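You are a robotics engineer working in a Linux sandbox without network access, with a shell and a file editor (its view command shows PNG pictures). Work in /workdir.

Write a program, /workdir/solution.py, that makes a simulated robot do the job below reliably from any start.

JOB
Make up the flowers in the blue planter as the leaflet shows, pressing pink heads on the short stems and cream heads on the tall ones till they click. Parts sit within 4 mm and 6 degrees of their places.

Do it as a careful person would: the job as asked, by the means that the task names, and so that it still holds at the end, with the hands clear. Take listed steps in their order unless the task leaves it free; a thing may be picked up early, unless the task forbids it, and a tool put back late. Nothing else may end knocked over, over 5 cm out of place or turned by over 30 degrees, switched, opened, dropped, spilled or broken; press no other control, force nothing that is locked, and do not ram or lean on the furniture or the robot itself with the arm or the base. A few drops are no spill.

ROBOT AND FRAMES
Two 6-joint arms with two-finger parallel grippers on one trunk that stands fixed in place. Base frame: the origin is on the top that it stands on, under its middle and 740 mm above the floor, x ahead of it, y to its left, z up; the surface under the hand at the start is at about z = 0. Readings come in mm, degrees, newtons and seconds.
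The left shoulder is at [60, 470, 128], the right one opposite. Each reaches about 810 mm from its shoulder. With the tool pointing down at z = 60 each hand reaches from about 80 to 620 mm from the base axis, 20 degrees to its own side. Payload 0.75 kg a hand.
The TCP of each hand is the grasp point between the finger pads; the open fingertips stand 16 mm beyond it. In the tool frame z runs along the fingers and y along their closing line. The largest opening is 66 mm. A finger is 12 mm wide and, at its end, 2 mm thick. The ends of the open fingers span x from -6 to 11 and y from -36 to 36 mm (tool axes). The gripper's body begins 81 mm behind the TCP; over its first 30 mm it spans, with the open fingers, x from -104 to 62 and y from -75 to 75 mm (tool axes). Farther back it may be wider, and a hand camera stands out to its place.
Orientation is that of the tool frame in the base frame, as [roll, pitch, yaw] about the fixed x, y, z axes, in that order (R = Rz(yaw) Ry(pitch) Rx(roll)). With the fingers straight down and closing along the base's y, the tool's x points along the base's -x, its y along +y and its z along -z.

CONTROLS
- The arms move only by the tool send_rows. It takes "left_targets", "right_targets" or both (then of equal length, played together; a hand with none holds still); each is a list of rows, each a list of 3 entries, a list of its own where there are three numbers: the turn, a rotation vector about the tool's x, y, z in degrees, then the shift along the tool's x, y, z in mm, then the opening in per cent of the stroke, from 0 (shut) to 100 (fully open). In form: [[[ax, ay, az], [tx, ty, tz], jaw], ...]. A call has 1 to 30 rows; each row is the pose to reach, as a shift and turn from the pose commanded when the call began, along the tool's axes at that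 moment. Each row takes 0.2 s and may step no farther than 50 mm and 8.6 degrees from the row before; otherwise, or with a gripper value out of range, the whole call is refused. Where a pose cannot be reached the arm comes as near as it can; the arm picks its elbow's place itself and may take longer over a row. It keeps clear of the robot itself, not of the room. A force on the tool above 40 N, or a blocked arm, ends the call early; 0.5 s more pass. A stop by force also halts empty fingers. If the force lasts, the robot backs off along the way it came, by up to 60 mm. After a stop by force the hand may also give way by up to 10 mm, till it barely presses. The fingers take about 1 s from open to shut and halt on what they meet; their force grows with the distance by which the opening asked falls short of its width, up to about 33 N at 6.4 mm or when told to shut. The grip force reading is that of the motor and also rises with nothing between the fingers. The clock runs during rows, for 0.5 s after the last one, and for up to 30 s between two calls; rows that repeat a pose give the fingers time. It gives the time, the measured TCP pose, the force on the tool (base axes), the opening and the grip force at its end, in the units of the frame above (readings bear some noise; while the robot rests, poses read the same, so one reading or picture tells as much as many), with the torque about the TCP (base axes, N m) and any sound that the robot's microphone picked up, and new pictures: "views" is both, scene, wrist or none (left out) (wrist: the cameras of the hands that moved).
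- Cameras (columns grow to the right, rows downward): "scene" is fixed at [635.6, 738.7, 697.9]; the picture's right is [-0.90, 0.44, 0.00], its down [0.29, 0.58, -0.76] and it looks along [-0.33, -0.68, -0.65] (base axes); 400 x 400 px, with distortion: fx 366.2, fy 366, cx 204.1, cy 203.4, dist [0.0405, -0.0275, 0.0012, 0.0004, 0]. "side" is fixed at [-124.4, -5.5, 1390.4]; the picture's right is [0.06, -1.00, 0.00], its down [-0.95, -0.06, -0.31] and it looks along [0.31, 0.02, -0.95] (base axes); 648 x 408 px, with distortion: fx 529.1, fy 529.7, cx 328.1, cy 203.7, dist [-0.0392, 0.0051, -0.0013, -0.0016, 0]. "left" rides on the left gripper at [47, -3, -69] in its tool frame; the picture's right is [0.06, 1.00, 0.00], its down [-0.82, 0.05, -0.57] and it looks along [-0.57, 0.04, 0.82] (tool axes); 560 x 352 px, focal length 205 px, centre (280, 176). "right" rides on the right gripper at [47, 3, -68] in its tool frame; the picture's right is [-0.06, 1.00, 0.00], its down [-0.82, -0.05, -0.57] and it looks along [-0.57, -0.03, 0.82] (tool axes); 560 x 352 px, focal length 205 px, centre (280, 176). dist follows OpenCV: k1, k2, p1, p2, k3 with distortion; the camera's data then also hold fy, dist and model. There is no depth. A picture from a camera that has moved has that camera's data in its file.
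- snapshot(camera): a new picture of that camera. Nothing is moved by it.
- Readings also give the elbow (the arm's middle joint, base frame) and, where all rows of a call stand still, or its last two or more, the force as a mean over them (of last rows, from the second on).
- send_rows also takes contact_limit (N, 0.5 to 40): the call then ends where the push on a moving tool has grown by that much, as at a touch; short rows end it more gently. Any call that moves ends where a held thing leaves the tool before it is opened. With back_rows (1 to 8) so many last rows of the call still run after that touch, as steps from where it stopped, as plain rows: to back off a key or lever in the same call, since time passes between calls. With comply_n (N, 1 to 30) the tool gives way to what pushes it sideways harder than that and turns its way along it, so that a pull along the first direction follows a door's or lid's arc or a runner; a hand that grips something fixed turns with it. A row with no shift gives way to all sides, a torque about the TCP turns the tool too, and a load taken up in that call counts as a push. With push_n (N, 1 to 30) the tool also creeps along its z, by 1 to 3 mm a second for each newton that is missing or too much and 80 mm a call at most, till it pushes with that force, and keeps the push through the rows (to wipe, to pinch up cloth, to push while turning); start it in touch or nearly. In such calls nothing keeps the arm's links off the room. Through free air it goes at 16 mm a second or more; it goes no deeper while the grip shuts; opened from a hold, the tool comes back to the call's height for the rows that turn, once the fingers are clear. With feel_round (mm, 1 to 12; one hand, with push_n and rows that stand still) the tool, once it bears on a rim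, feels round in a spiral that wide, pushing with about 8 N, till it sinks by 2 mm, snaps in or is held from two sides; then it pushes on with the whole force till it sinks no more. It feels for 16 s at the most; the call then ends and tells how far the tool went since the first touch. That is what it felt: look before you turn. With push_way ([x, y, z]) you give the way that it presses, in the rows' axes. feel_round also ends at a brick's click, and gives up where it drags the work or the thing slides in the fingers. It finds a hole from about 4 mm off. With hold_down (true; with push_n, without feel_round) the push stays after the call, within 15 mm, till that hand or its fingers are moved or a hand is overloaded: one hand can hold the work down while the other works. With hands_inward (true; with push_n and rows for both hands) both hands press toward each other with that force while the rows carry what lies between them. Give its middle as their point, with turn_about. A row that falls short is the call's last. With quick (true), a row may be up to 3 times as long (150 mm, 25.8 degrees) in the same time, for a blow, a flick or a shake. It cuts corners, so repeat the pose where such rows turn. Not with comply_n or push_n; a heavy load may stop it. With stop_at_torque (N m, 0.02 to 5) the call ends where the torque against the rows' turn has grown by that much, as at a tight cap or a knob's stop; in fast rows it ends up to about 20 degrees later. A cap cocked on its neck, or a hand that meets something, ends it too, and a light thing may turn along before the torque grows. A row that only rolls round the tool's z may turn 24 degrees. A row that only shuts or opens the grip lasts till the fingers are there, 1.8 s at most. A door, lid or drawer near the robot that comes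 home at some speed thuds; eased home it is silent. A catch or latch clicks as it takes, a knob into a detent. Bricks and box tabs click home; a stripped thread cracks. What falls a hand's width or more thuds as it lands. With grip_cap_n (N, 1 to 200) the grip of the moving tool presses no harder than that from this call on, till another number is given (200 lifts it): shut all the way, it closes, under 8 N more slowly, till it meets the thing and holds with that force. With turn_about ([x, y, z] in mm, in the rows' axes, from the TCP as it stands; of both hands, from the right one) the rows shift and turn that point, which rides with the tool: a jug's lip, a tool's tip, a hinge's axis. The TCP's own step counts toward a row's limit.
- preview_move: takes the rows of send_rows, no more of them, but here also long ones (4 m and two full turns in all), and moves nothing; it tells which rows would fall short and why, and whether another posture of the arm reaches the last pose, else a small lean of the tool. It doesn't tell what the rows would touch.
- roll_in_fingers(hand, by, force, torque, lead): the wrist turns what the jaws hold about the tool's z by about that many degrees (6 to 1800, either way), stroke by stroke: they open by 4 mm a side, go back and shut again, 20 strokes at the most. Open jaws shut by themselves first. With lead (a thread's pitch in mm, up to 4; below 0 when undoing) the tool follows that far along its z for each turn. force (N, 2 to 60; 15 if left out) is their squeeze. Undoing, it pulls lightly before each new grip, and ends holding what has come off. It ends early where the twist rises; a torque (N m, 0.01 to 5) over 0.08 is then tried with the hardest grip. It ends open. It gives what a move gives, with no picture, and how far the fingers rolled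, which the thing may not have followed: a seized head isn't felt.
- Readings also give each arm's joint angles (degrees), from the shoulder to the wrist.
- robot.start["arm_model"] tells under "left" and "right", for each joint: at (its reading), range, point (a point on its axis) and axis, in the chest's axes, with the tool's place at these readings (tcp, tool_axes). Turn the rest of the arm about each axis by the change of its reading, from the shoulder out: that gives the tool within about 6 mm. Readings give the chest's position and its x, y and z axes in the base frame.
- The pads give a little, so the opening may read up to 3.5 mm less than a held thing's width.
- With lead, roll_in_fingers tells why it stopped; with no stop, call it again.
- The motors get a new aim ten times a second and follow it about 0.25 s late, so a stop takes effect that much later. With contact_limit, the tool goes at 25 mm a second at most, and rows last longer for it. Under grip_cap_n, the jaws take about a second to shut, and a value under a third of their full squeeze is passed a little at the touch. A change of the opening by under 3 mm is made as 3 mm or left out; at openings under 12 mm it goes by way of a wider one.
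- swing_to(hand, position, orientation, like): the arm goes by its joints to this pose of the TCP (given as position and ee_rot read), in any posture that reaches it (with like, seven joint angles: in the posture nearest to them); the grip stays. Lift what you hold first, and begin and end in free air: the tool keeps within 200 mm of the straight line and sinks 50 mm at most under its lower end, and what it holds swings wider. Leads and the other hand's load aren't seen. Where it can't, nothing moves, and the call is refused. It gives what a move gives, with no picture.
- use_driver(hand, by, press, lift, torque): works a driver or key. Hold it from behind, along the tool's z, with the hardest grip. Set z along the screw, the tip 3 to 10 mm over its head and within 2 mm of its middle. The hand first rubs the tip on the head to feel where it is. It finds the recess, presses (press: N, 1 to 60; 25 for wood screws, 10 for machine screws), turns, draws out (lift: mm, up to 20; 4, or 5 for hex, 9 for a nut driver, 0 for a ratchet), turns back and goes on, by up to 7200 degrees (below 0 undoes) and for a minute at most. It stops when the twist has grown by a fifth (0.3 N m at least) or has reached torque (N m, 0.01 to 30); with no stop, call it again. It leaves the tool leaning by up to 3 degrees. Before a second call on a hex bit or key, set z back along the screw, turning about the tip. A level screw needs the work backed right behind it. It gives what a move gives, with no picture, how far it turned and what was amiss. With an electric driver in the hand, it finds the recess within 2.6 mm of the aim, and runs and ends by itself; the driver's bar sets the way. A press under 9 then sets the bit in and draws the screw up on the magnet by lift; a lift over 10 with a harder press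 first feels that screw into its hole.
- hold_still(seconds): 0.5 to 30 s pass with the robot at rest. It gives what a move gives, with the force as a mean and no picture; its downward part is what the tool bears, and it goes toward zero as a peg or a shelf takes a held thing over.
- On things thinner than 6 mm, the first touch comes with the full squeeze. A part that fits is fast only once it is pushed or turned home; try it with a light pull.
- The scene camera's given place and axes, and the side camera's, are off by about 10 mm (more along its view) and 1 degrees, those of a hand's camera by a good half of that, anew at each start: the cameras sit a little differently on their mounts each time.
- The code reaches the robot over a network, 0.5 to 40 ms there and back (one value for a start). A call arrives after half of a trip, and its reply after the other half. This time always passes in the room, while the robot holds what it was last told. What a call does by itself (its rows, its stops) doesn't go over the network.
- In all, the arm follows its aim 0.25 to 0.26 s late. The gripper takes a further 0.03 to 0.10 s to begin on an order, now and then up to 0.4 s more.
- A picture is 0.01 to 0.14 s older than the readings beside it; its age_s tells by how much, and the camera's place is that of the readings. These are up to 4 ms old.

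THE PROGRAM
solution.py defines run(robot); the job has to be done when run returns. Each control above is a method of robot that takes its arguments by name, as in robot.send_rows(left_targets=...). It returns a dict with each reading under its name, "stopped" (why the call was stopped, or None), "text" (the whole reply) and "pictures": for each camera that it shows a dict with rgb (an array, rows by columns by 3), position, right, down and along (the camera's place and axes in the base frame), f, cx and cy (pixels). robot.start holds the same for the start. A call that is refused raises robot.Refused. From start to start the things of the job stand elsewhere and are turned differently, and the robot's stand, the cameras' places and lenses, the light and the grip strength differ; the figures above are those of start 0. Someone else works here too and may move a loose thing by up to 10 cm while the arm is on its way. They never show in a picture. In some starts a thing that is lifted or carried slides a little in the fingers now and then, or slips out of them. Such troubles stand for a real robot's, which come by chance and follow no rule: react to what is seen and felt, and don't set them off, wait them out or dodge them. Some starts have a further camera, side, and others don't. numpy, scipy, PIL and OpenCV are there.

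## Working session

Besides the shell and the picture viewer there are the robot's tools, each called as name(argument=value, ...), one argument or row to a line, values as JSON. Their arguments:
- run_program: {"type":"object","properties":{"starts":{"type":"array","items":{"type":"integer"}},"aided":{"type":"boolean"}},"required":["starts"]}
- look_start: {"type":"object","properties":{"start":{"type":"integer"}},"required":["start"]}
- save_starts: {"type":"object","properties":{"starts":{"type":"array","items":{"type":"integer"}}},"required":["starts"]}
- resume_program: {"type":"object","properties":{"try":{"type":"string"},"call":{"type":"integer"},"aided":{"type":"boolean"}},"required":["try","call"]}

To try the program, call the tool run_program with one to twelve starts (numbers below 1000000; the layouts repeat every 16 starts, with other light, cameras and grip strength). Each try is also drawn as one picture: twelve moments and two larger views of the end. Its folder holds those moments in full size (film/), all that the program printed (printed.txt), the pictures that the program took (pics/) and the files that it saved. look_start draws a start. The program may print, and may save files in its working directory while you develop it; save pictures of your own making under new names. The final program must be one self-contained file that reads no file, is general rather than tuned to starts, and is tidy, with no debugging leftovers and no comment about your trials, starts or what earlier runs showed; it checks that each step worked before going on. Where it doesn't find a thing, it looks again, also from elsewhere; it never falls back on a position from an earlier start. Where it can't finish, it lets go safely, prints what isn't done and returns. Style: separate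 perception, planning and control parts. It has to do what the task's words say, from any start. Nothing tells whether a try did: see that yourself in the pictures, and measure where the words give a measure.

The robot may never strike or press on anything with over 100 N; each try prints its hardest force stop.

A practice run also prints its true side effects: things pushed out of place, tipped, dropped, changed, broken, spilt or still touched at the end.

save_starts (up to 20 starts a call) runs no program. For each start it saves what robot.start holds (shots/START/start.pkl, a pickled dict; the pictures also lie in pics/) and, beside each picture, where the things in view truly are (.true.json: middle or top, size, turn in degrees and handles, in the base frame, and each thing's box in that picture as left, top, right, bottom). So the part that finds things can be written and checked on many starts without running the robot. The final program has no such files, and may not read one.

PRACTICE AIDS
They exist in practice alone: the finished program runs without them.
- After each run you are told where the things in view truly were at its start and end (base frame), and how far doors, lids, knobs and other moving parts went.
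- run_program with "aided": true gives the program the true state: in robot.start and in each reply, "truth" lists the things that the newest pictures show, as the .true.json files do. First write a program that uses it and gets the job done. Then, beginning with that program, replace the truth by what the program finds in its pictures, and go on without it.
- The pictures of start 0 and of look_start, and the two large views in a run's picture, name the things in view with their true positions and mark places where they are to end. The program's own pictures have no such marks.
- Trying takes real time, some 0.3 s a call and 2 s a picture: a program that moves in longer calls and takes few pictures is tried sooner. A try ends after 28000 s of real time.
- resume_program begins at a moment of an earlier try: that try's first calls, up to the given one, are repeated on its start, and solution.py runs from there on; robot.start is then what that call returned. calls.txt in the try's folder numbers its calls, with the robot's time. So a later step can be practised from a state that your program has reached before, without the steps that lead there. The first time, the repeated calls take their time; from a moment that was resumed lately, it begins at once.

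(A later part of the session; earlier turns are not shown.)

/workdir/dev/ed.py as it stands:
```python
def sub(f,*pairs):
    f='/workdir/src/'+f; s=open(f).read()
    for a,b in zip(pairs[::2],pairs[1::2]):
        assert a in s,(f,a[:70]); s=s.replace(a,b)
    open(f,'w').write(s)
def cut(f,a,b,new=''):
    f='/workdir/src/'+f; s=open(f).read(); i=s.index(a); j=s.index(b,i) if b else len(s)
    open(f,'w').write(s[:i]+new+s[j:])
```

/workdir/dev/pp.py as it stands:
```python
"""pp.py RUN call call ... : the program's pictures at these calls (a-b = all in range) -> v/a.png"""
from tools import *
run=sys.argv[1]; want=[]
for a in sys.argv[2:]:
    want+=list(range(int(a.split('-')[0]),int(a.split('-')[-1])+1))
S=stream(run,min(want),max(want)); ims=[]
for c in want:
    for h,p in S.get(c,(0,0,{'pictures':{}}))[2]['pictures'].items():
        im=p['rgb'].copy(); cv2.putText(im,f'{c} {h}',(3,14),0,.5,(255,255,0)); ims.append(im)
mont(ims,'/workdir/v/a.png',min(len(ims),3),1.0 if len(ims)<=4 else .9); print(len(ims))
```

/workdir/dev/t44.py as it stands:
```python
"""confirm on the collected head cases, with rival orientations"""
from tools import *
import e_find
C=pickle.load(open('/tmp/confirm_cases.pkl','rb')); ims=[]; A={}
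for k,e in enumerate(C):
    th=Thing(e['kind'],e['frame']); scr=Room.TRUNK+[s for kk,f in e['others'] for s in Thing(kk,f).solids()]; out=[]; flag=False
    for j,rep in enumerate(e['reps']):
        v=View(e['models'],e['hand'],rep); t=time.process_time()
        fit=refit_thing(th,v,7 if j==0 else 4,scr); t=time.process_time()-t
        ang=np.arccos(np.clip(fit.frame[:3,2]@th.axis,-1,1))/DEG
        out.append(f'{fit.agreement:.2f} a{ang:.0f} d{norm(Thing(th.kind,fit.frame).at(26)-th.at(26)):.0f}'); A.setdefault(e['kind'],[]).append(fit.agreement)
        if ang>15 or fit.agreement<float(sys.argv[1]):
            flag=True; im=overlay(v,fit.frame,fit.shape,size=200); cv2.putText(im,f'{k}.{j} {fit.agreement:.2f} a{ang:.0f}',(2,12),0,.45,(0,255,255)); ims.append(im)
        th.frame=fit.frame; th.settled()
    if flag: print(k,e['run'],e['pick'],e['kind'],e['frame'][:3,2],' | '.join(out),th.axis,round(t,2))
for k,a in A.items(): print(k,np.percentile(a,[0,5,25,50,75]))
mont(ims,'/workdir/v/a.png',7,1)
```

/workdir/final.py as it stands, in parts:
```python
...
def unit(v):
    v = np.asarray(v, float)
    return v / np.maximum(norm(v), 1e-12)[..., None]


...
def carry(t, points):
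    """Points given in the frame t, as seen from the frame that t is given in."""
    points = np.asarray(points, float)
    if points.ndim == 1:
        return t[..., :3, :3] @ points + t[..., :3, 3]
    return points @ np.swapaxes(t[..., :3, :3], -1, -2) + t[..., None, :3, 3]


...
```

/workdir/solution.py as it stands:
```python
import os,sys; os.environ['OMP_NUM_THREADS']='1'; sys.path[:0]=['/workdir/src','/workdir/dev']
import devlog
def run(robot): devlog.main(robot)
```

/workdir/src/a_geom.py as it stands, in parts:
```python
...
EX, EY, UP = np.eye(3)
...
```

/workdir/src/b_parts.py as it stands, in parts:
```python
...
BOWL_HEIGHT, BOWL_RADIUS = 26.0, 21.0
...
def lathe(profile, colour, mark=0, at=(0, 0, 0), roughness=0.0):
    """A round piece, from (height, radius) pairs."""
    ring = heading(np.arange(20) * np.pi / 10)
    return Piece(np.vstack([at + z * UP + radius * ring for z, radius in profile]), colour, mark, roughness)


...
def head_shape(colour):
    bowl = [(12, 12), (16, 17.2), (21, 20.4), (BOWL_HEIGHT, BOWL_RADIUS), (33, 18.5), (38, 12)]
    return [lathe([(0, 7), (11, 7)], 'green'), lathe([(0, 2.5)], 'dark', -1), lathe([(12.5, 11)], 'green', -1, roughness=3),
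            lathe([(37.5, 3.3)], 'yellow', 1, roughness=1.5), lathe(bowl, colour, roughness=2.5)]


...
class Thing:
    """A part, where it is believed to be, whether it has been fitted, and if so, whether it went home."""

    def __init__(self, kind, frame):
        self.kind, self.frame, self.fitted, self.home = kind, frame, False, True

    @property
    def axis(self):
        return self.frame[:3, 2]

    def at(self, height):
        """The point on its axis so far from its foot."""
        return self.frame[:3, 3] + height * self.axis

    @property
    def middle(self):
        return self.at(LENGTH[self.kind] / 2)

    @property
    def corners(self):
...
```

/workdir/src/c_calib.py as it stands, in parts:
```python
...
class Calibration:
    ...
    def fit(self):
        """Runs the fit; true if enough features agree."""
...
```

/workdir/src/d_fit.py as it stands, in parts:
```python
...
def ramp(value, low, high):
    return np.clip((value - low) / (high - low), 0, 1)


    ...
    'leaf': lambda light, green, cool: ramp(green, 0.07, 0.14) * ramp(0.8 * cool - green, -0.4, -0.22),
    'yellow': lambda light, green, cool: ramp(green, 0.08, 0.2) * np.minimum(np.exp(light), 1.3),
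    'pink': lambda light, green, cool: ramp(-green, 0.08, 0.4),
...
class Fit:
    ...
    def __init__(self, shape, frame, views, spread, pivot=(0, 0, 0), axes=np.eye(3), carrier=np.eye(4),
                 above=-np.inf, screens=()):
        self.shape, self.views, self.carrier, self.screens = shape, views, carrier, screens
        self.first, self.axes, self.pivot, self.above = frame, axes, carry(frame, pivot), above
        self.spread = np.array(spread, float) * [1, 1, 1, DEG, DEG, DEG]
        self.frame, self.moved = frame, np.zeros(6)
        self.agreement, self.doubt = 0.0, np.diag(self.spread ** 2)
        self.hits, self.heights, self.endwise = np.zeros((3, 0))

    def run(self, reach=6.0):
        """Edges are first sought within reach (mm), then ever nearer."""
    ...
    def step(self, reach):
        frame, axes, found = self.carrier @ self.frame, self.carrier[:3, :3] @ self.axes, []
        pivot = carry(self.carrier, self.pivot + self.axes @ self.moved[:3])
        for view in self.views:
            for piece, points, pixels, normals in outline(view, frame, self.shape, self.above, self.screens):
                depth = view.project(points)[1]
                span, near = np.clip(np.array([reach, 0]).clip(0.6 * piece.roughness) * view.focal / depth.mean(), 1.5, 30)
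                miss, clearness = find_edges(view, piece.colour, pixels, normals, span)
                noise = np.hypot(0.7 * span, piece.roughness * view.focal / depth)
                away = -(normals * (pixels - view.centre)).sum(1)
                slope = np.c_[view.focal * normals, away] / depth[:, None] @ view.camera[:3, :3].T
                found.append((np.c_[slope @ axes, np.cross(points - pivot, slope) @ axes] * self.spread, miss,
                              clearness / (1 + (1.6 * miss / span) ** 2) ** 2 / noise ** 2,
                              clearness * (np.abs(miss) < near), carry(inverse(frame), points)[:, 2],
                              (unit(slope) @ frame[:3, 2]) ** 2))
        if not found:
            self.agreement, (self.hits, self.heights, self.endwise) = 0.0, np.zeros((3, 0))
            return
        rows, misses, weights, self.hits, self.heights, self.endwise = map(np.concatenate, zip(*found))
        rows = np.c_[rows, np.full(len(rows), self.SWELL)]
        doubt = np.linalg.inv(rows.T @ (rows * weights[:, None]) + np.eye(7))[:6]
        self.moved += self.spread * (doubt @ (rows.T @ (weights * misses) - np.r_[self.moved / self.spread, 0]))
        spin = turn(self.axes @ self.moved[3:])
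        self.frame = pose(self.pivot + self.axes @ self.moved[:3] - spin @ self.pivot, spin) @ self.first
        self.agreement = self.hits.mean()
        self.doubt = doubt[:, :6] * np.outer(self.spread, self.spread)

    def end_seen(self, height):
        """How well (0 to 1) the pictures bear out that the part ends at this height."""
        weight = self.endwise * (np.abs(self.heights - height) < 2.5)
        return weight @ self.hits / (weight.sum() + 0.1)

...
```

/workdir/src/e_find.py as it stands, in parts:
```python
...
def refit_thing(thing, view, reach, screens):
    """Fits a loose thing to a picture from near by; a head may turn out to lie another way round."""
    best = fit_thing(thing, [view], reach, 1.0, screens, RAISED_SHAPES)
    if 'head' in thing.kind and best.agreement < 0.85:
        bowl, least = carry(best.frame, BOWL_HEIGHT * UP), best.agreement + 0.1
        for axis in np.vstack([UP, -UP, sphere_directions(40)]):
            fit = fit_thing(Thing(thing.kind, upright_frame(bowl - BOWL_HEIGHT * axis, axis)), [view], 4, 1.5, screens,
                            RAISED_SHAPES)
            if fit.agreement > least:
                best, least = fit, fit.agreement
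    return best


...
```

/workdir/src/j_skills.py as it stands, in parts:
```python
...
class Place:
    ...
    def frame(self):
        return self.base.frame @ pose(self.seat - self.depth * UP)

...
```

View /workdir/v/a.png

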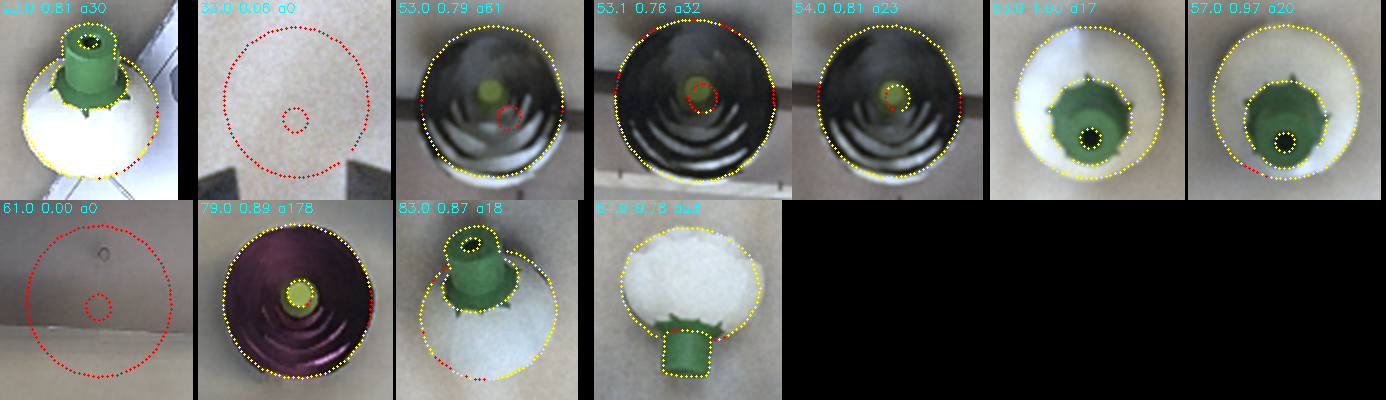

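```bash
cd /workdir/dev; python - <<'E'
from ed import *
sub('b_parts.py',"lathe([(37.5, 3.3)], 'yellow', 1, roughness=1.5)","lathe([(37, 3.8)], 'yellow', 1, roughness=2)")
sub('d_fit.py',"ramp(green, 0.08, 0.2) * np.minimum(np.exp(light), 1.3)","ramp(green, 0.08, 0.2) * ramp(light, -2.4, -1.2)",
"""                              (unit(slope) @ frame[:3, 2]) ** 2))
""","""                              (unit(slope) @ frame[:3, 2]) ** 2, np.full(len(miss), piece.colour)))
""",
"""        self.hits, self.heights, self.endwise = np.zeros((3, 0))

""","""        self.hits, self.heights, self.endwise, self.colours = np.zeros((4, 0))

""",
"(self.hits, self.heights, self.endwise) = 0.0, np.zeros((3, 0))","(self.hits, self.heights, self.endwise, self.colours) = 0.0, np.zeros((4, 0))",
"self.hits, self.heights, self.endwise = map(","self.hits, self.heights, self.endwise, self.colours = map(",
'''    def end_seen(self, height):''','''    @property
    def evenness(self):
        """The agreement, with each colour counting alike."""
        return np.mean([self.hits[self.colours == colour].mean() for colour in set(self.colours)] or 0)

    def end_seen(self, height):''')
sub('e_find.py',"""    if 'head' in thing.kind and best.agreement < 0.85:
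        bowl, least = carry(best.frame, BOWL_HEIGHT * UP), best.agreement + 0.1
""","""    if 'head' in thing.kind and best.evenness < 0.8:
        bowl, least = carry(best.frame, BOWL_HEIGHT * UP), best.evenness + 0.12
""","""            if fit.agreement > least:
                best, least = fit, fit.agreement
""","""            if fit.evenness > least:
                best, least = fit, fit.evenness
""")
E
sed -i "s/{fit.agreement:.2f} a{ang:.0f} d/{fit.agreement:.2f}\/{fit.evenness:.2f} a{ang:.0f} d/; s/fit.agreement<float/fit.evenness<float/" t44.py; python t44.py .75; python t38.py | tail -3 | cut -c1-200
```

```text
6 029_start2 1079 cream head [ 0.06 -0.98 -0.18] 0.93/0.86 a26 d3 | 0.81/0.75 a1 d2 | 0.86/0.76 a2 d2 [-0.06 -0.98  0.21] 0.77
22 029_start12 1031 cream head [ 0.59 -0.66 -0.47] 0.81/0.77 a30 d3 | 0.95/0.96 a3 d1 [ 0.54 -0.84 -0.01] 0.03
23 029_start12 1056 cream head [ 0.39 -0.87 -0.3 ] 0.68/0.69 a6 d2 | 0.81/0.83 a6 d2 | 0.92/0.92 a3 d2 [ 0.58 -0.79 -0.2 ] 0.02
33 029_start12 1423 cream head [ 0.27 -0.54  0.8 ] 0.06/0.03 a0 d0 [ 0.27 -0.54  0.8 ] 0.59
37 030_start17 1039 cream head [0. 0. 1.] 0.82/0.72 a1 d0 | 0.89/0.76 a1 d0 | 0.89/0.77 a0 d0 [0. 0. 1.] 0.62
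38 030_start17 1087 cream head [0. 0. 1.] 0.86/0.72 a0 d1 | 0.88/0.76 a0 d1 | 0.87/0.77 a0 d1 [0. 0. 1.] 0.63
39 030_start17 1164 cream head [0. 0. 1.] 0.90/0.72 a0 d1 | 0.91/0.78 a0 d1 | 0.93/0.82 a1 d1 [0. 0. 1.] 0.02
45 030_start20 1003 cream head [0. 0. 1.] 0.93/0.79 a2 d1 | 0.94/0.79 a1 d0 | 0.86/0.75 a1 d1 [0. 0. 1.] 0.69
53 030_start22 931 cream head [-0.   -0.95 -0.3 ] 0.78/0.70 a16 d2 | 0.84/0.81 a26 d4 [-0.08 -0.97  0.21] 0.64
54 030_start22 957 cream head [ 0.   -0.99 -0.15] 0.90/0.86 a23 d3 | 0.81/0.75 a1 d2 | 0.79/0.75 a3 d2 [-0.05 -0.98  0.19] 0.68
56 030_start22 1030 cream head [-0.03  0.31 -0.95] 1.00/1.00 a17 d5 [-0. -0. -1.] 0.55
57 030_start22 1048 cream head [-0.25  0.21 -0.95] 0.97/0.97 a20 d7 [-0. -0. -1.] 0.56
61 030_start23 573 pink head [0. 0. 1.] 0.00/0.00 a0 d0 [0. 0. 1.] 0.54
63 030_start23 813 cream head [0. 0. 1.] 0.88/0.78 a0 d2 | 0.80/0.71 a0 d2 | 0.82/0.76 a0 d1 [0. 0. 1.] 0.64
64 030_start23 863 cream head [0. 0. 1.] 0.80/0.73 a1 d1 | 0.87/0.82 a1 d0 | 0.91/0.86 a1 d0 [0. 0. 1.] 0.02
65 030_start23 913 cream head [0. 0. 1.] 0.84/0.70 a0 d1 | 0.87/0.77 a1 d1 | 0.71/0.64 a1 d0 [0. 0. 1.] 0.64
71 030_start28 1175 cream head [0. 0. 1.] 0.92/0.76 a0 d2 | 0.91/0.74 a0 d1 | 0.91/0.72 a1 d1 [0. 0. 1.] 0.8
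73 030_start28 1290 cream head [0. 0. 1.] 0.84/0.67 a1 d1 | 0.92/0.88 a1 d1 | 0.77/0.79 a1 d2 [0. 0. 1.] 0.63
75 030_start28 1379 cream head [ 0.57 -0.82 -0.03] 0.74/0.61 a1 d1 | 0.67/0.71 a1 d1 [ 0.55 -0.84 -0.03] 0.69
79 030_start19 573 pink head [-0. -0. -1.] 0.89/0.83 a176 d4 | 0.79/0.81 a2 d1 | 0.85/0.91 a1 d0 [0. 0. 1.] 0.03
83 030_start19 1122 cream head [ 0.22  0.94 -0.28] 0.87/0.92 a18 d2 | 0.86/0.91 a1 d1 [0.1 1.  0. ] 0.03
84 030_start19 1149 cream head [ 0.06  0.89 -0.45] 0.78/0.76 a28 d3 | 0.78/0.75 a2 d2 | 0.79/0.77 a1 d1 [ 0.1   0.99 -0.01] 0.66
pink head [0.   0.83 0.94 0.97 0.99]
cream head [0.06 0.78 0.86 0.92 0.94]
rms v,h [0.592, 0.237] ends [0.63, 0.68, 0.68, 0.69, 0.75, 0.75, 0.75, 0.76, 0.78, 0.78, 0.8, 0.81, 0.81, 0.81]
0/0 1/1 1/1 2/2 2/2 2/2 2/2 3/3 2/2 4/4 6/7 7/7 2/3 5/1 5/0 3/0 3/2 1/0 1/2 1/2 1/1 2/1 2/2 2/1 0/1 1/1 0/0 0/1 1/0 1/1 1/1 1/0 1/0 1/1 1/1 9/9 9/9 2/1 1/1 0/1 1/2 1/2 1/2 6/1 2/8 6/8 1/3 0/1 0/1 0/2 
tilt err 1.8928461946384108
```

View /workdir/v/a.png

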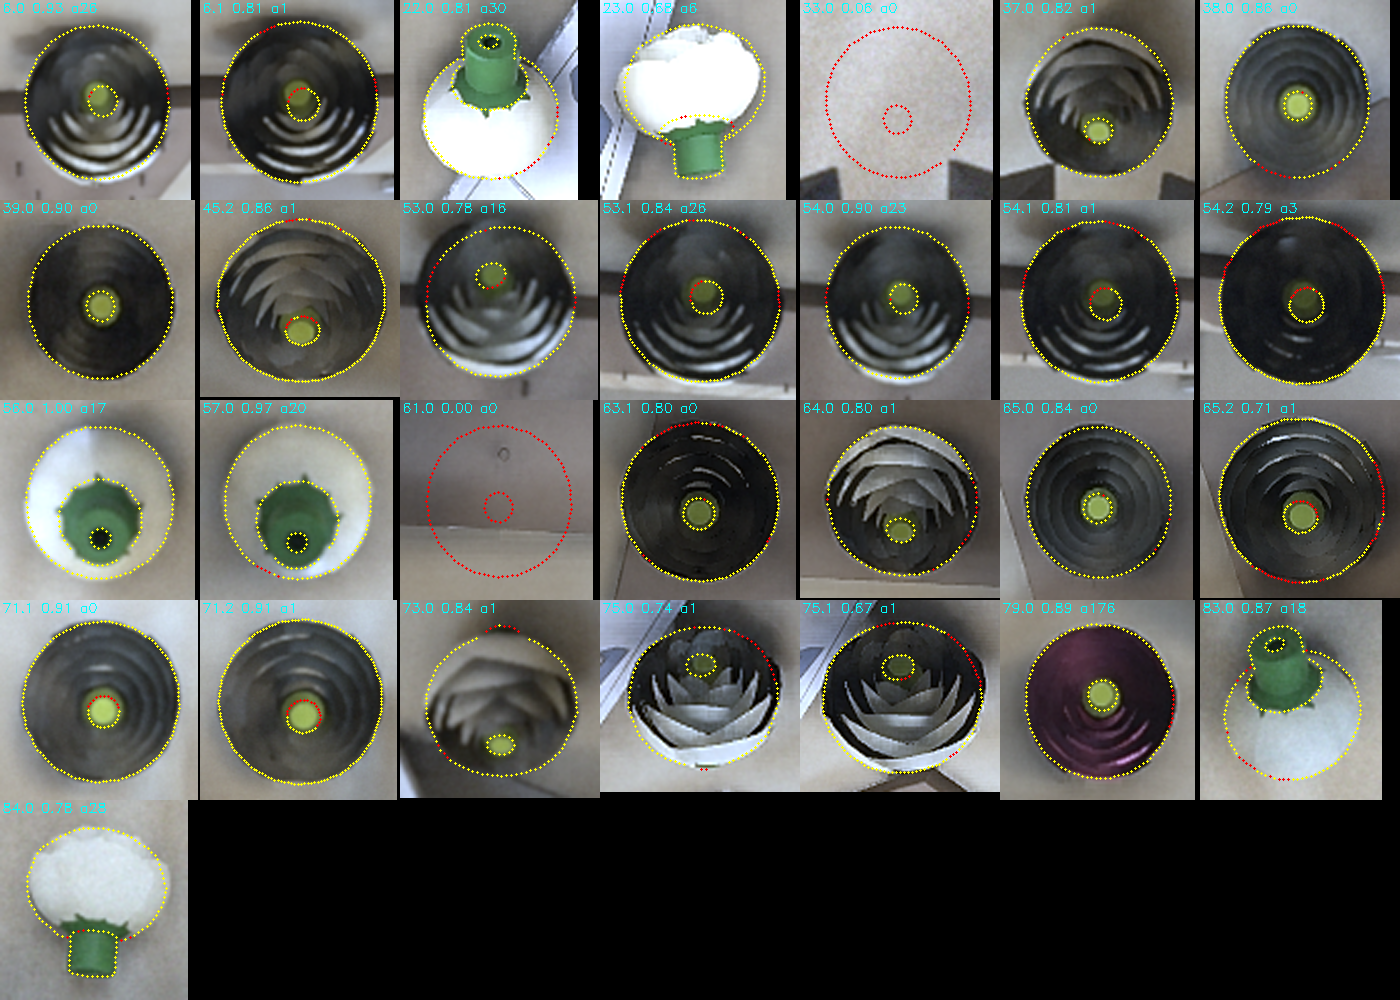

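```bash
cd /workdir; awk '$1>=1280 && $1<=1335' runs/030_start17/out.txt | grep -v "   off\|move \|creep" | cut -c1-200; grep "^35[0-9] found\|^37[0-9] found" runs/030_start17/out.txt | cut -c1-300; cat dev/t30.py; ls shots/1/pics; cd dev; python pp.py 030_start17 339-354 1284-1289
```

```text
1280 confirm sprig 1 107 [ 0.03  0.42 -0.2 ] [-0.99 -0.11  0.  ]
1283 confirm sprig 1 144 [-0.42  0.7  -0.38] [-0.9 -1.1  0. ]
1285 confirm sprig 0.99 88 [-0.13  0.82  0.52] [-0.13 -0.08 -0.  ]
1291 SETBACK the fingers did not get round the sprig
1294 viewpoint right [-136.   -2.  236.]
1296 viewpoint right [-103. -179.  174.]
1298 viewpoint right [-50. -50. 261.]
1300 viewpoint right [-207.   54.  168.]
1303 viewpoint left [-160.  278.  357.]
1306 viewpoint left [-111.  409.  228.]
1308 found [[sprig [ 730. -214.   17.] [-0.81  0.53  0.24]]]
1308 PICK sprig [ 730. -214.   17.] right 35.3 44.7  relay
1310 confirm sprig 1 40 [0.09 0.15 0.1 ] [ 0.16 -0.54  0.  ]
1313 confirm sprig 0.99 26 [-0.1   0.13  0.11] [ 0.29  0.48 -0.  ]
1315 confirm sprig 1 5 [-0.25  0.02 -0.04] [0.05 0.47 0.  ]
1319 closed 4 32.4 [-30.1  -0.   42.3] [ 0.71  0.   -0.7 ]
1320 HOLD sprig right 9.3  relay
355 found [[sprig [ 731. -215.   19.] [-0.82  0.51  0.26]]]
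373 found [[sprig [ 730. -214.   17.] [-0.81  0.53  0.24]]]
from tools import *
ims=[]
for s,p in eval(sys.argv[1]):
    E,R,T=pickle.load(open(f'/workdir/dev/rooms/room{s}.pkl','rb')); P=Planner(E,R)
    th=min(R.things,key=lambda a:norm(a.middle[:2]-p))
    ms=sorted(P.all_picks(th),key=lambda m:m.cost)
    print(s,th.kind,th.at(0).round(),th.axis)
    for m in ms[:2]:
        if not np.isfinite(m.cost): break
        sp=P.space(m.hand,[th]); c,hard,soft=sp.gaps(m.postures,m.opening); g=[]
        for nm,sl in (('fing',np.s_[:FINGER_BALLS]),('body',np.s_[FINGER_BALLS:])):
            k=np.unravel_index(hard[:,sl].argmin(),hard[:,sl].shape); pt=c[:,sl][k]
            names=['trunk']*4+['sheet']*len(R.sheets)+['unk']+[a.kind for a in R.things if a is not th for _ in a.solids()]
            d=[x.distance(pt[None])[0] for x in R.solids([th])]; who=names[np.argmin(d)] if min(d)<pt[2] else 'table'
            g.append(f'{nm} {hard[:,sl].min():.1f} {who} st{k[0]} soft {soft[:,sl].min():.1f}')
        print('   ',m.hand,round(m.cost,1),'a',round(np.degrees(np.arccos(-m.grip.tool[2,2]))),'s',carry(m.grip.tool,[3,0,4])[2].round(),'post',posture_cost(m.postures).max().round(1),g)
    if '-p' in sys.argv:
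        V=load_survey(s)[1]
        ok=[v for v in V if (np.abs(v.project(th.middle)[0]-[280,150])<[240,120]).all() and v.project(th.middle)[1]>0]
        for v in sorted(ok,key=lambda v:norm(v.eye-th.middle))[:3:2]:
            c=v.project(th.middle); r=max(12,int(130*v.focal/c[1])); im=cv2.getRectSubPix(v.rgb,(2*r,2*r),c[0].astype(float).tolist())
            im=cv2.resize(np.clip(im*(170/v.model.table_colour),0,255).astype(np.uint8),(290,290),interpolation=cv2.INTER_CUBIC)
            for z,col in((0,(255,0,0)),(LENGTH[th.kind],(0,0,255))): cv2.circle(im,((v.project(th.at(z))[0]-c[0])*145/r+145).astype(int),2,col,-1)
            cv2.putText(im,str(s),(3,14),0,.5,(255,255,0)); ims.append(im)
if ims: mont(ims,'/workdir/v/a.png',4)
000_left.json
000_left.png
000_left.true.json
000_right.json
000_right.png
000_right.true.json
000_scene.json
000_scene.png
000_scene.true.json
000_side.json
000_side.png
000_side.true.json
7
```

View /workdir/v/a.png

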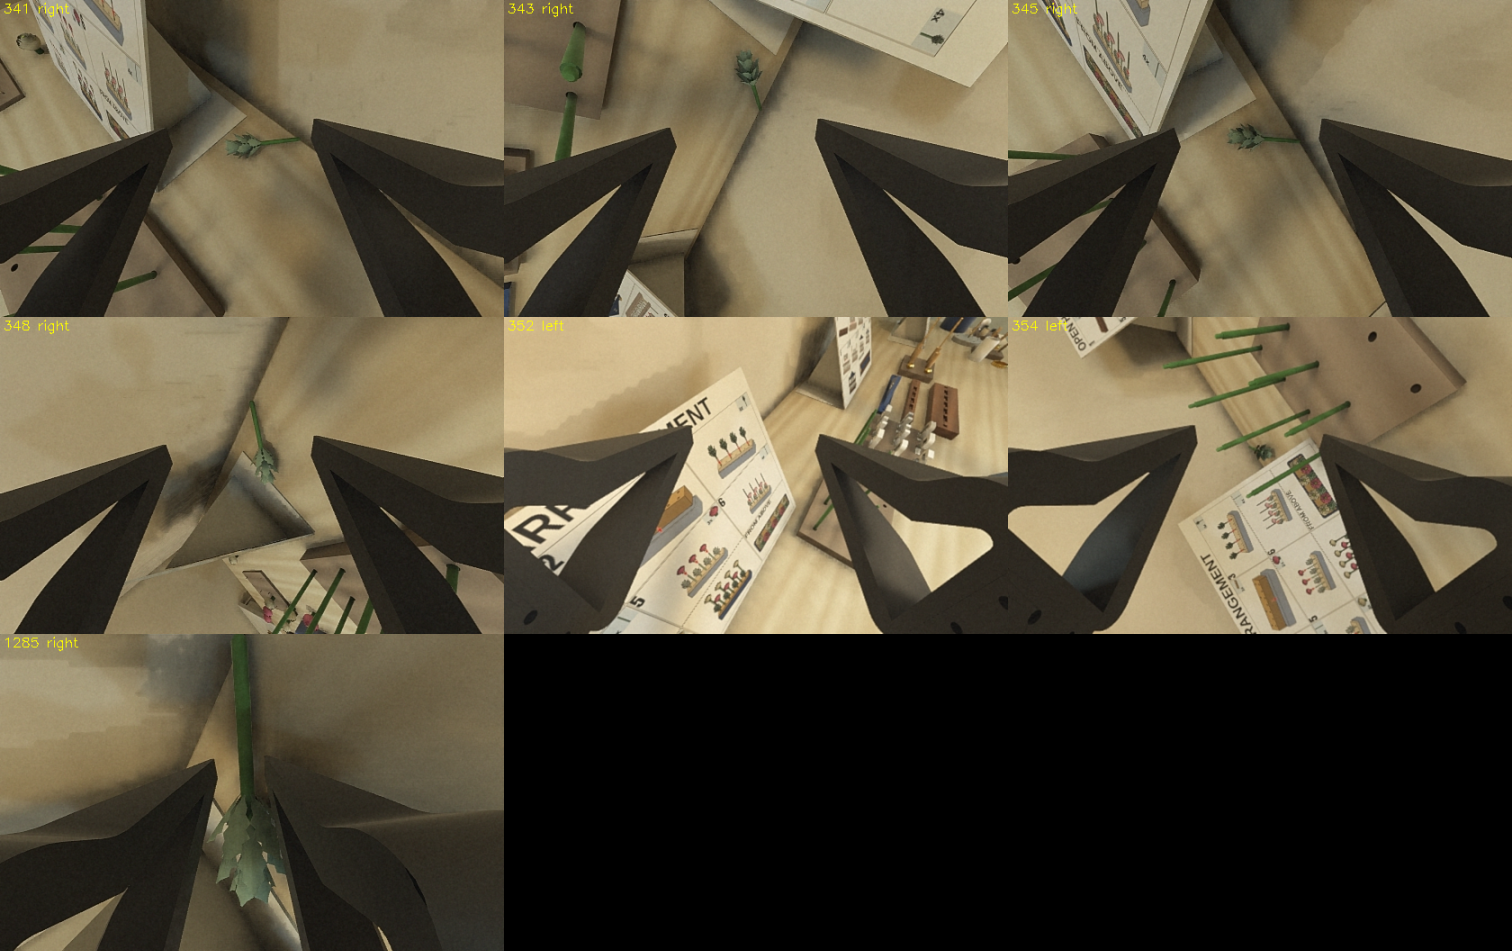

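```bash
cd /workdir; cat src/f_room.py
```

```text
from e_find import *
# ======================================================================================
# Perception: what else is in the room
# ======================================================================================

WORK_LOW, WORK_HIGH = np.array([-60.0, -600, 0]), np.array([800.0, 830, 200])
CELL = 5.0
PLAN = lattice([-300, -950, 0], [950, 950, 0], CELL)[:, :, 0]
CLUTTER_HEIGHT, SAFE_HEIGHT = 35.0, 270.0


class Footprint:
    """All that lies over some cells of the plan, up to a height."""

    def __init__(self, cells, height):
        outside, inside = ndimage.distance_transform_edt(~cells), ndimage.distance_transform_edt(cells)
        self.apart = CELL * (outside - inside + cells - 0.5)
        self.low, self.high = np.full(3, -np.inf), np.array([np.inf, np.inf, height])

    def distance(self, points):
        cell = np.clip((points[:, :2] - PLAN[0, 0, :2]) / CELL + 0.5, 0, np.array(self.apart.shape) - 1).astype(int)
        out = np.c_[self.apart[cell[:, 0], cell[:, 1]], points[:, 2] - self.high[2]]
        return norm(np.maximum(out, 0)) + np.minimum(out.max(-1), 0)


def cells_round(points, margin):
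    """The cells of the plan within a margin of the points' convex hull."""
    mask = np.ones(PLAN.shape[:2], np.uint8)
    corners = np.round((points[:, :2] - PLAN[0, 0, :2]) / CELL).astype(np.int32)
    cv2.fillConvexPoly(mask, cv2.convexHull(np.ascontiguousarray(corners[:, ::-1])), 0)
    return cv2.distanceTransform(mask, cv2.DIST_L2, 5) * CELL <= margin


def bare_table(views):
    """The cells of the plan that look like the table in most pictures."""
    seen = []
    for view in views:
        pixels = view.project(PLAN)[0]
        tint = sample(cv2.GaussianBlur(np.dstack(tints(view)), (0, 0), 1), pixels) / np.float32([0.2, 0.045, 0.09])
        seen.append(np.where(sample(open_mask(view), pixels)[..., None] > 0, tint, np.inf).astype(np.float16))
        view.cache.pop('tints')
    seen = np.sort(seen, 0)
    count = np.isfinite(seen).sum(0, keepdims=True)
    usual = np.nan_to_num(np.take_along_axis(seen, count // 2 * (count > 1), 0)[0].astype(float), posinf=99)
    x, y = (PLAN[..., 0] - 300) / 500, PLAN[..., 1] / 850
    terms = np.stack([x ** i * y ** j for i in range(4) for j in range(4 - i)], -1)
    core = np.hypot(x, y) < 0.6
    bare = core & (norm(usual) < 1.3)
    for _ in range(6):
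        shading = terms @ np.linalg.lstsq(terms[bare], usual[bare], rcond=None)[0]
        labels = ndimage.label(ndimage.binary_opening(norm(usual - shading) < 1, np.ones((3, 3))))[0]
        bare = np.isin(labels, labels[core & (labels > 0)])
    return bare


def feature_cloud(views):
    """Points in space for all features that two pictures agree on."""
    points = []
    for a, b in itertools.combinations(views, 2):
        pairs = match(a, b)
        rays = np.stack([a.rays(features(a)[0][pairs[:, 0]]), b.rays(features(b)[0][pairs[:, 1]])], 1)
        eyes = np.broadcast_to([a.eye, b.eye], rays.shape)
        met = meet(eyes, rays)
        sharp = (rays[:, 0] * rays[:, 1]).sum(1) < np.cos(8 * DEG)
        points.append(met[sharp & (norm(unit(met[:, None] - eyes) - rays).max(1) < 0.003)])
    return np.vstack(points)


def largest_cluster(points, gap):
    near = cKDTree(points).query_pairs(gap, output_type='ndarray')
    labels = connected_components(coo_matrix((np.ones(len(near)), near.T), (len(points),) * 2))[1]
    return labels == np.bincount(labels).argmax()


def find_sheets(cloud):
    """Solids for the printed sheets that stand on the table, each folded like a tent."""
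    points = np.unique(np.round(cloud[(cloud[:, 2] > 60) & (cloud[:, 2] < 400)] / 5), axis=0) * 5
    chance, sheets = np.random.default_rng(0), []
    while len(points) > 40:
        first = chance.integers(len(points), size=400)
        near = cKDTree(points).query(points[first], 40)[1]
        a, b, c = points[first], points[near[:, 25]], points[near[:, 39]]
        normals = unit(np.cross(b - a, c - a))
        on_plane = (np.abs(normals @ points.T - (normals * a).sum(1)[:, None]) < 6) & (norm(normals) > 0.5)[:, None]
        members = np.flatnonzero(on_plane[on_plane.sum(1).argmax()])
        for _ in range(3):
            members = members[largest_cluster(points[members], 50)]
            middle = points[members].mean(0)
            normal = np.linalg.svd(points[members] - middle, full_matrices=False)[2][-1]
            face, members = points[members], np.flatnonzero(np.abs((points - middle) @ normal) < 6)
        if len(face) < 40:
            break
        level = unit(np.cross(UP, normal))
        axes = np.c_[level, np.cross(normal, level), normal]
        local = (face - middle) @ axes
        low, high = local.min(0) * [1, 1, 0.5] - [20, 100, 0], local.max(0) * [1, 1, 0.5] + [20, 20, 0]
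        front = pose(middle + axes @ (low + high) / 2, axes)
        ridge = pose(middle + high[1] * axes[:, 1] + (low + high)[0] / 2 * level)
        back = ridge @ pose(rotation=axis_turn(2, np.pi)) @ inverse(ridge) @ front
        sheets += [Solid(frame, (high - low) / 2) for frame in (front, back)]
        points = points[clearance(sheets, points, 30) > 25]
    return sheets


def find_rack(stems, was):
    """The frame of the rack in which upright stems stand, as near as may be to where it was; None if unclear."""
    feet = np.array([stem.at(25) * [1, 1, 0] for stem in stems])
    best, best_score = None, min(len(stems), 6) - 0.5 if was is not None else 5.5
    for a, b in itertools.combinations(range(len(stems)), 2):
        for hole_a, hole_b in itertools.product(RACK_HOLES[stems[a].kind], RACK_HOLES[stems[b].kind]):
            axes = axis_turn(2, bearing(feet[b] - feet[a]) - bearing(hole_b - hole_a))
            frame = pose((feet[a] + feet[b] - axes @ (hole_a + hole_b)) / 2, axes)
            misses = np.array([norm(carry(frame, RACK_HOLES[stem.kind]) - foot).min()
                               for stem, foot in zip(stems, feet)])
            score = (misses < 6).sum() - np.minimum(misses, 6).mean() / 100
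            if was is not None:
                score -= np.dot(pose_gap(frame, was), [1e-3, 0.1])
            if score > best_score:
                best, best_score = frame, score
    return best


class Room:
    """The parts, and everything else that the arms have to keep clear of."""

    # The robot's own post, which leans back, with its foot and its head, and the plates under the arms.
    TRUNK = [Solid(pose([-78, 0, 310], axis_turn(1, -18 * DEG)), [0, 0, 270], 26),
             Solid(pose([0, 0, 20]), [0, 0, 35], 47), Solid(pose([-125, 0, 650]), [45, 20, 50], 30),
             *(Solid(pose(shoulder(hand) * [1, 1, 0]), [78, 78, 8], 14) for hand in SIDE)]

    def __init__(self, views):
        self.things, self.rack, self.clutter, self.unknown = [], None, None, None
        self.sheets = find_sheets(feature_cloud(views))
        self.covered = ndimage.binary_opening(~bare_table(views), np.ones((7, 7)))

    def may_hold_part(self, points):
        return (clearance(self.sheets, points, 20) > 12) & (norm(points[:, :2]) > 50)

    def mark_out(self):
        """Tells the parts from the clutter, and the work area round them from the unknown beyond it."""
        racked = [thing for thing in self.things if 'stem' in thing.kind and thing.axis[2] > 0.9 and not thing.fitted]
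        rack = find_rack(racked, self.rack)
        if rack is not None:
            self.rack = rack
            self.covered &= ~cells_round(carry(rack, RACK_SIZE * lattice([-0.5] * 3, [0.5] * 3, 1).reshape(-1, 3)), 20)
        for thing in self.things:
            if thing not in racked:
                self.covered &= ~cells_round(thing.corners, 15)
        self.covered = ndimage.binary_opening(self.covered, np.ones((6, 6)))
        if racked and rack is None:
            self.covered |= cells_round(np.array([thing.at(0) for thing in racked]), 28)
        corners = np.vstack([thing.corners for thing in self.things] + [[shoulder(hand) for hand in SIDE]])
        known = cells_round(corners, 190) & (PLAN[..., 0] < max(corners[:, 0].max() + 35, 620)) | (PLAN[..., 0] < 300)
        self.clutter, self.unknown = Footprint(self.covered, CLUTTER_HEIGHT), Footprint(~known, SAFE_HEIGHT)

    def solids(self, skip=()):
        """Everything but the table and the clutter."""
        rack = [] if self.rack is None else [Solid(shifted(self.rack, RACK_SIZE * UP / 2), RACK_SIZE / 2)]
        return (self.TRUNK + self.sheets + rack + [self.unknown]
                + [solid for thing in self.things if thing not in skip for solid in thing.solids()])

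    def of_kind(self, kind):
        return [thing for thing in self.things if thing.kind == kind]

    def arrangement(self):
        """The planter and all that has been fitted into it."""
        return [thing for thing in self.things if thing.fitted or thing.kind == 'planter']

    def move_arrangement(self, thing, frame):
        """Moves the whole arrangement so that one of its parts gets this frame."""
        change = frame @ inverse(thing.frame)
        for member in self.arrangement():
            member.frame = change @ member.frame

    def take_in(self, views, low, high, in_hand=()):
        """Finds anew the loose parts whose middles lie in a box of space; in_hand names the kinds that are held."""
        def inside(thing):
            return np.all((thing.middle[:2] > low[:2]) & (thing.middle[:2] < high[:2]))

        evidence = Evidence(views)
        seated = any(block.fitted for block in self.of_kind('block'))
        for kind in ('block',) if seated else ('planter', 'block'):
            known = self.of_kind(kind)
            if kind in in_hand or known and not inside(known[0]):
                continue
            found = find_box(evidence, kind, low - 150, high + 150, PLANTER_FLOOR * seated)
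            if found and known and known[0] in self.arrangement():
                self.move_arrangement(known[0], laid_level(found.frame, known[0].frame))
            elif found or kind == 'block' and not seated:
                self.things = [thing for thing in self.things if thing not in known] + [found] * bool(found)
        self.things = [thing for thing in self.things
                       if thing.fitted or thing.kind in ('planter', 'block') or not inside(thing)]
        for thing in self.things:
            if thing.kind not in ('planter', 'block'):
                evidence.explain(thing)
        for found in find_small_parts(evidence, low, high, self.may_hold_part):
            if not any(found.same_as(thing) for thing in self.things):
                self.things.append(found)


def laid_level(frame, like):
    """The frame, level and at the height of another, and turned half round if that is more like it."""
    angle = bearing(like[:3, 0]) + wrap(bearing(frame[:3, 0]) - bearing(like[:3, 0]), np.pi)
    return pose([*frame[:2, 3], like[2, 3]], axis_turn(2, angle))
```

```bash
cd /workdir && ls && wc -l src/*.py && cat dev/build.py
```

```text
bak
dev
final.py
pics
runs
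shots
solution.py
src
start0
up.py
v
   297 src/a_geom.py
   129 src/b_parts.py
   176 src/c_calib.py
   195 src/d_fit.py
   333 src/e_find.py
   204 src/f_room.py
   417 src/g_plan.py
   219 src/h_arm.py
   174 src/i_rig.py
   343 src/j_skills.py
   247 src/k_job.py
  2734 total
"""build.py [dev|final]: writes solution.py (dev stub or the self-contained program)"""
import sys,glob,re
mode=sys.argv[1] if len(sys.argv)>1 else 'final'
if mode=='dev':
    extra=sys.argv[2] if len(sys.argv)>2 else ''
    open('/workdir/solution.py','w').write("import os,sys; os.environ['OMP_NUM_THREADS']='1'; sys.path[:0]=['/workdir/src','/workdir/dev']\nimport devlog\ndef run(robot): devlog.main(robot"+(', '+extra if extra else '')+")\n")
else:
    parts=[]
    for f in sorted(glob.glob('/workdir/src/[a-z]_*.py')):
        L=[l for l in open(f).read().split('\n') if not re.match(r'from [a-z]_\w+ import \*',l) and not l.endswith('# dev')]
        parts.append('\n'.join(L).strip('\n'))
    head=open('/workdir/src/header.txt').read()
    out=head+'\n\n\n'.join(parts)+'\n'
    open('/workdir/final.py','w').write(out)
    if mode=='final': open('/workdir/solution.py','w').write(out)
    print(len(out.split('\n')),'lines; longest',max(map(len,out.split('\n'))))
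```

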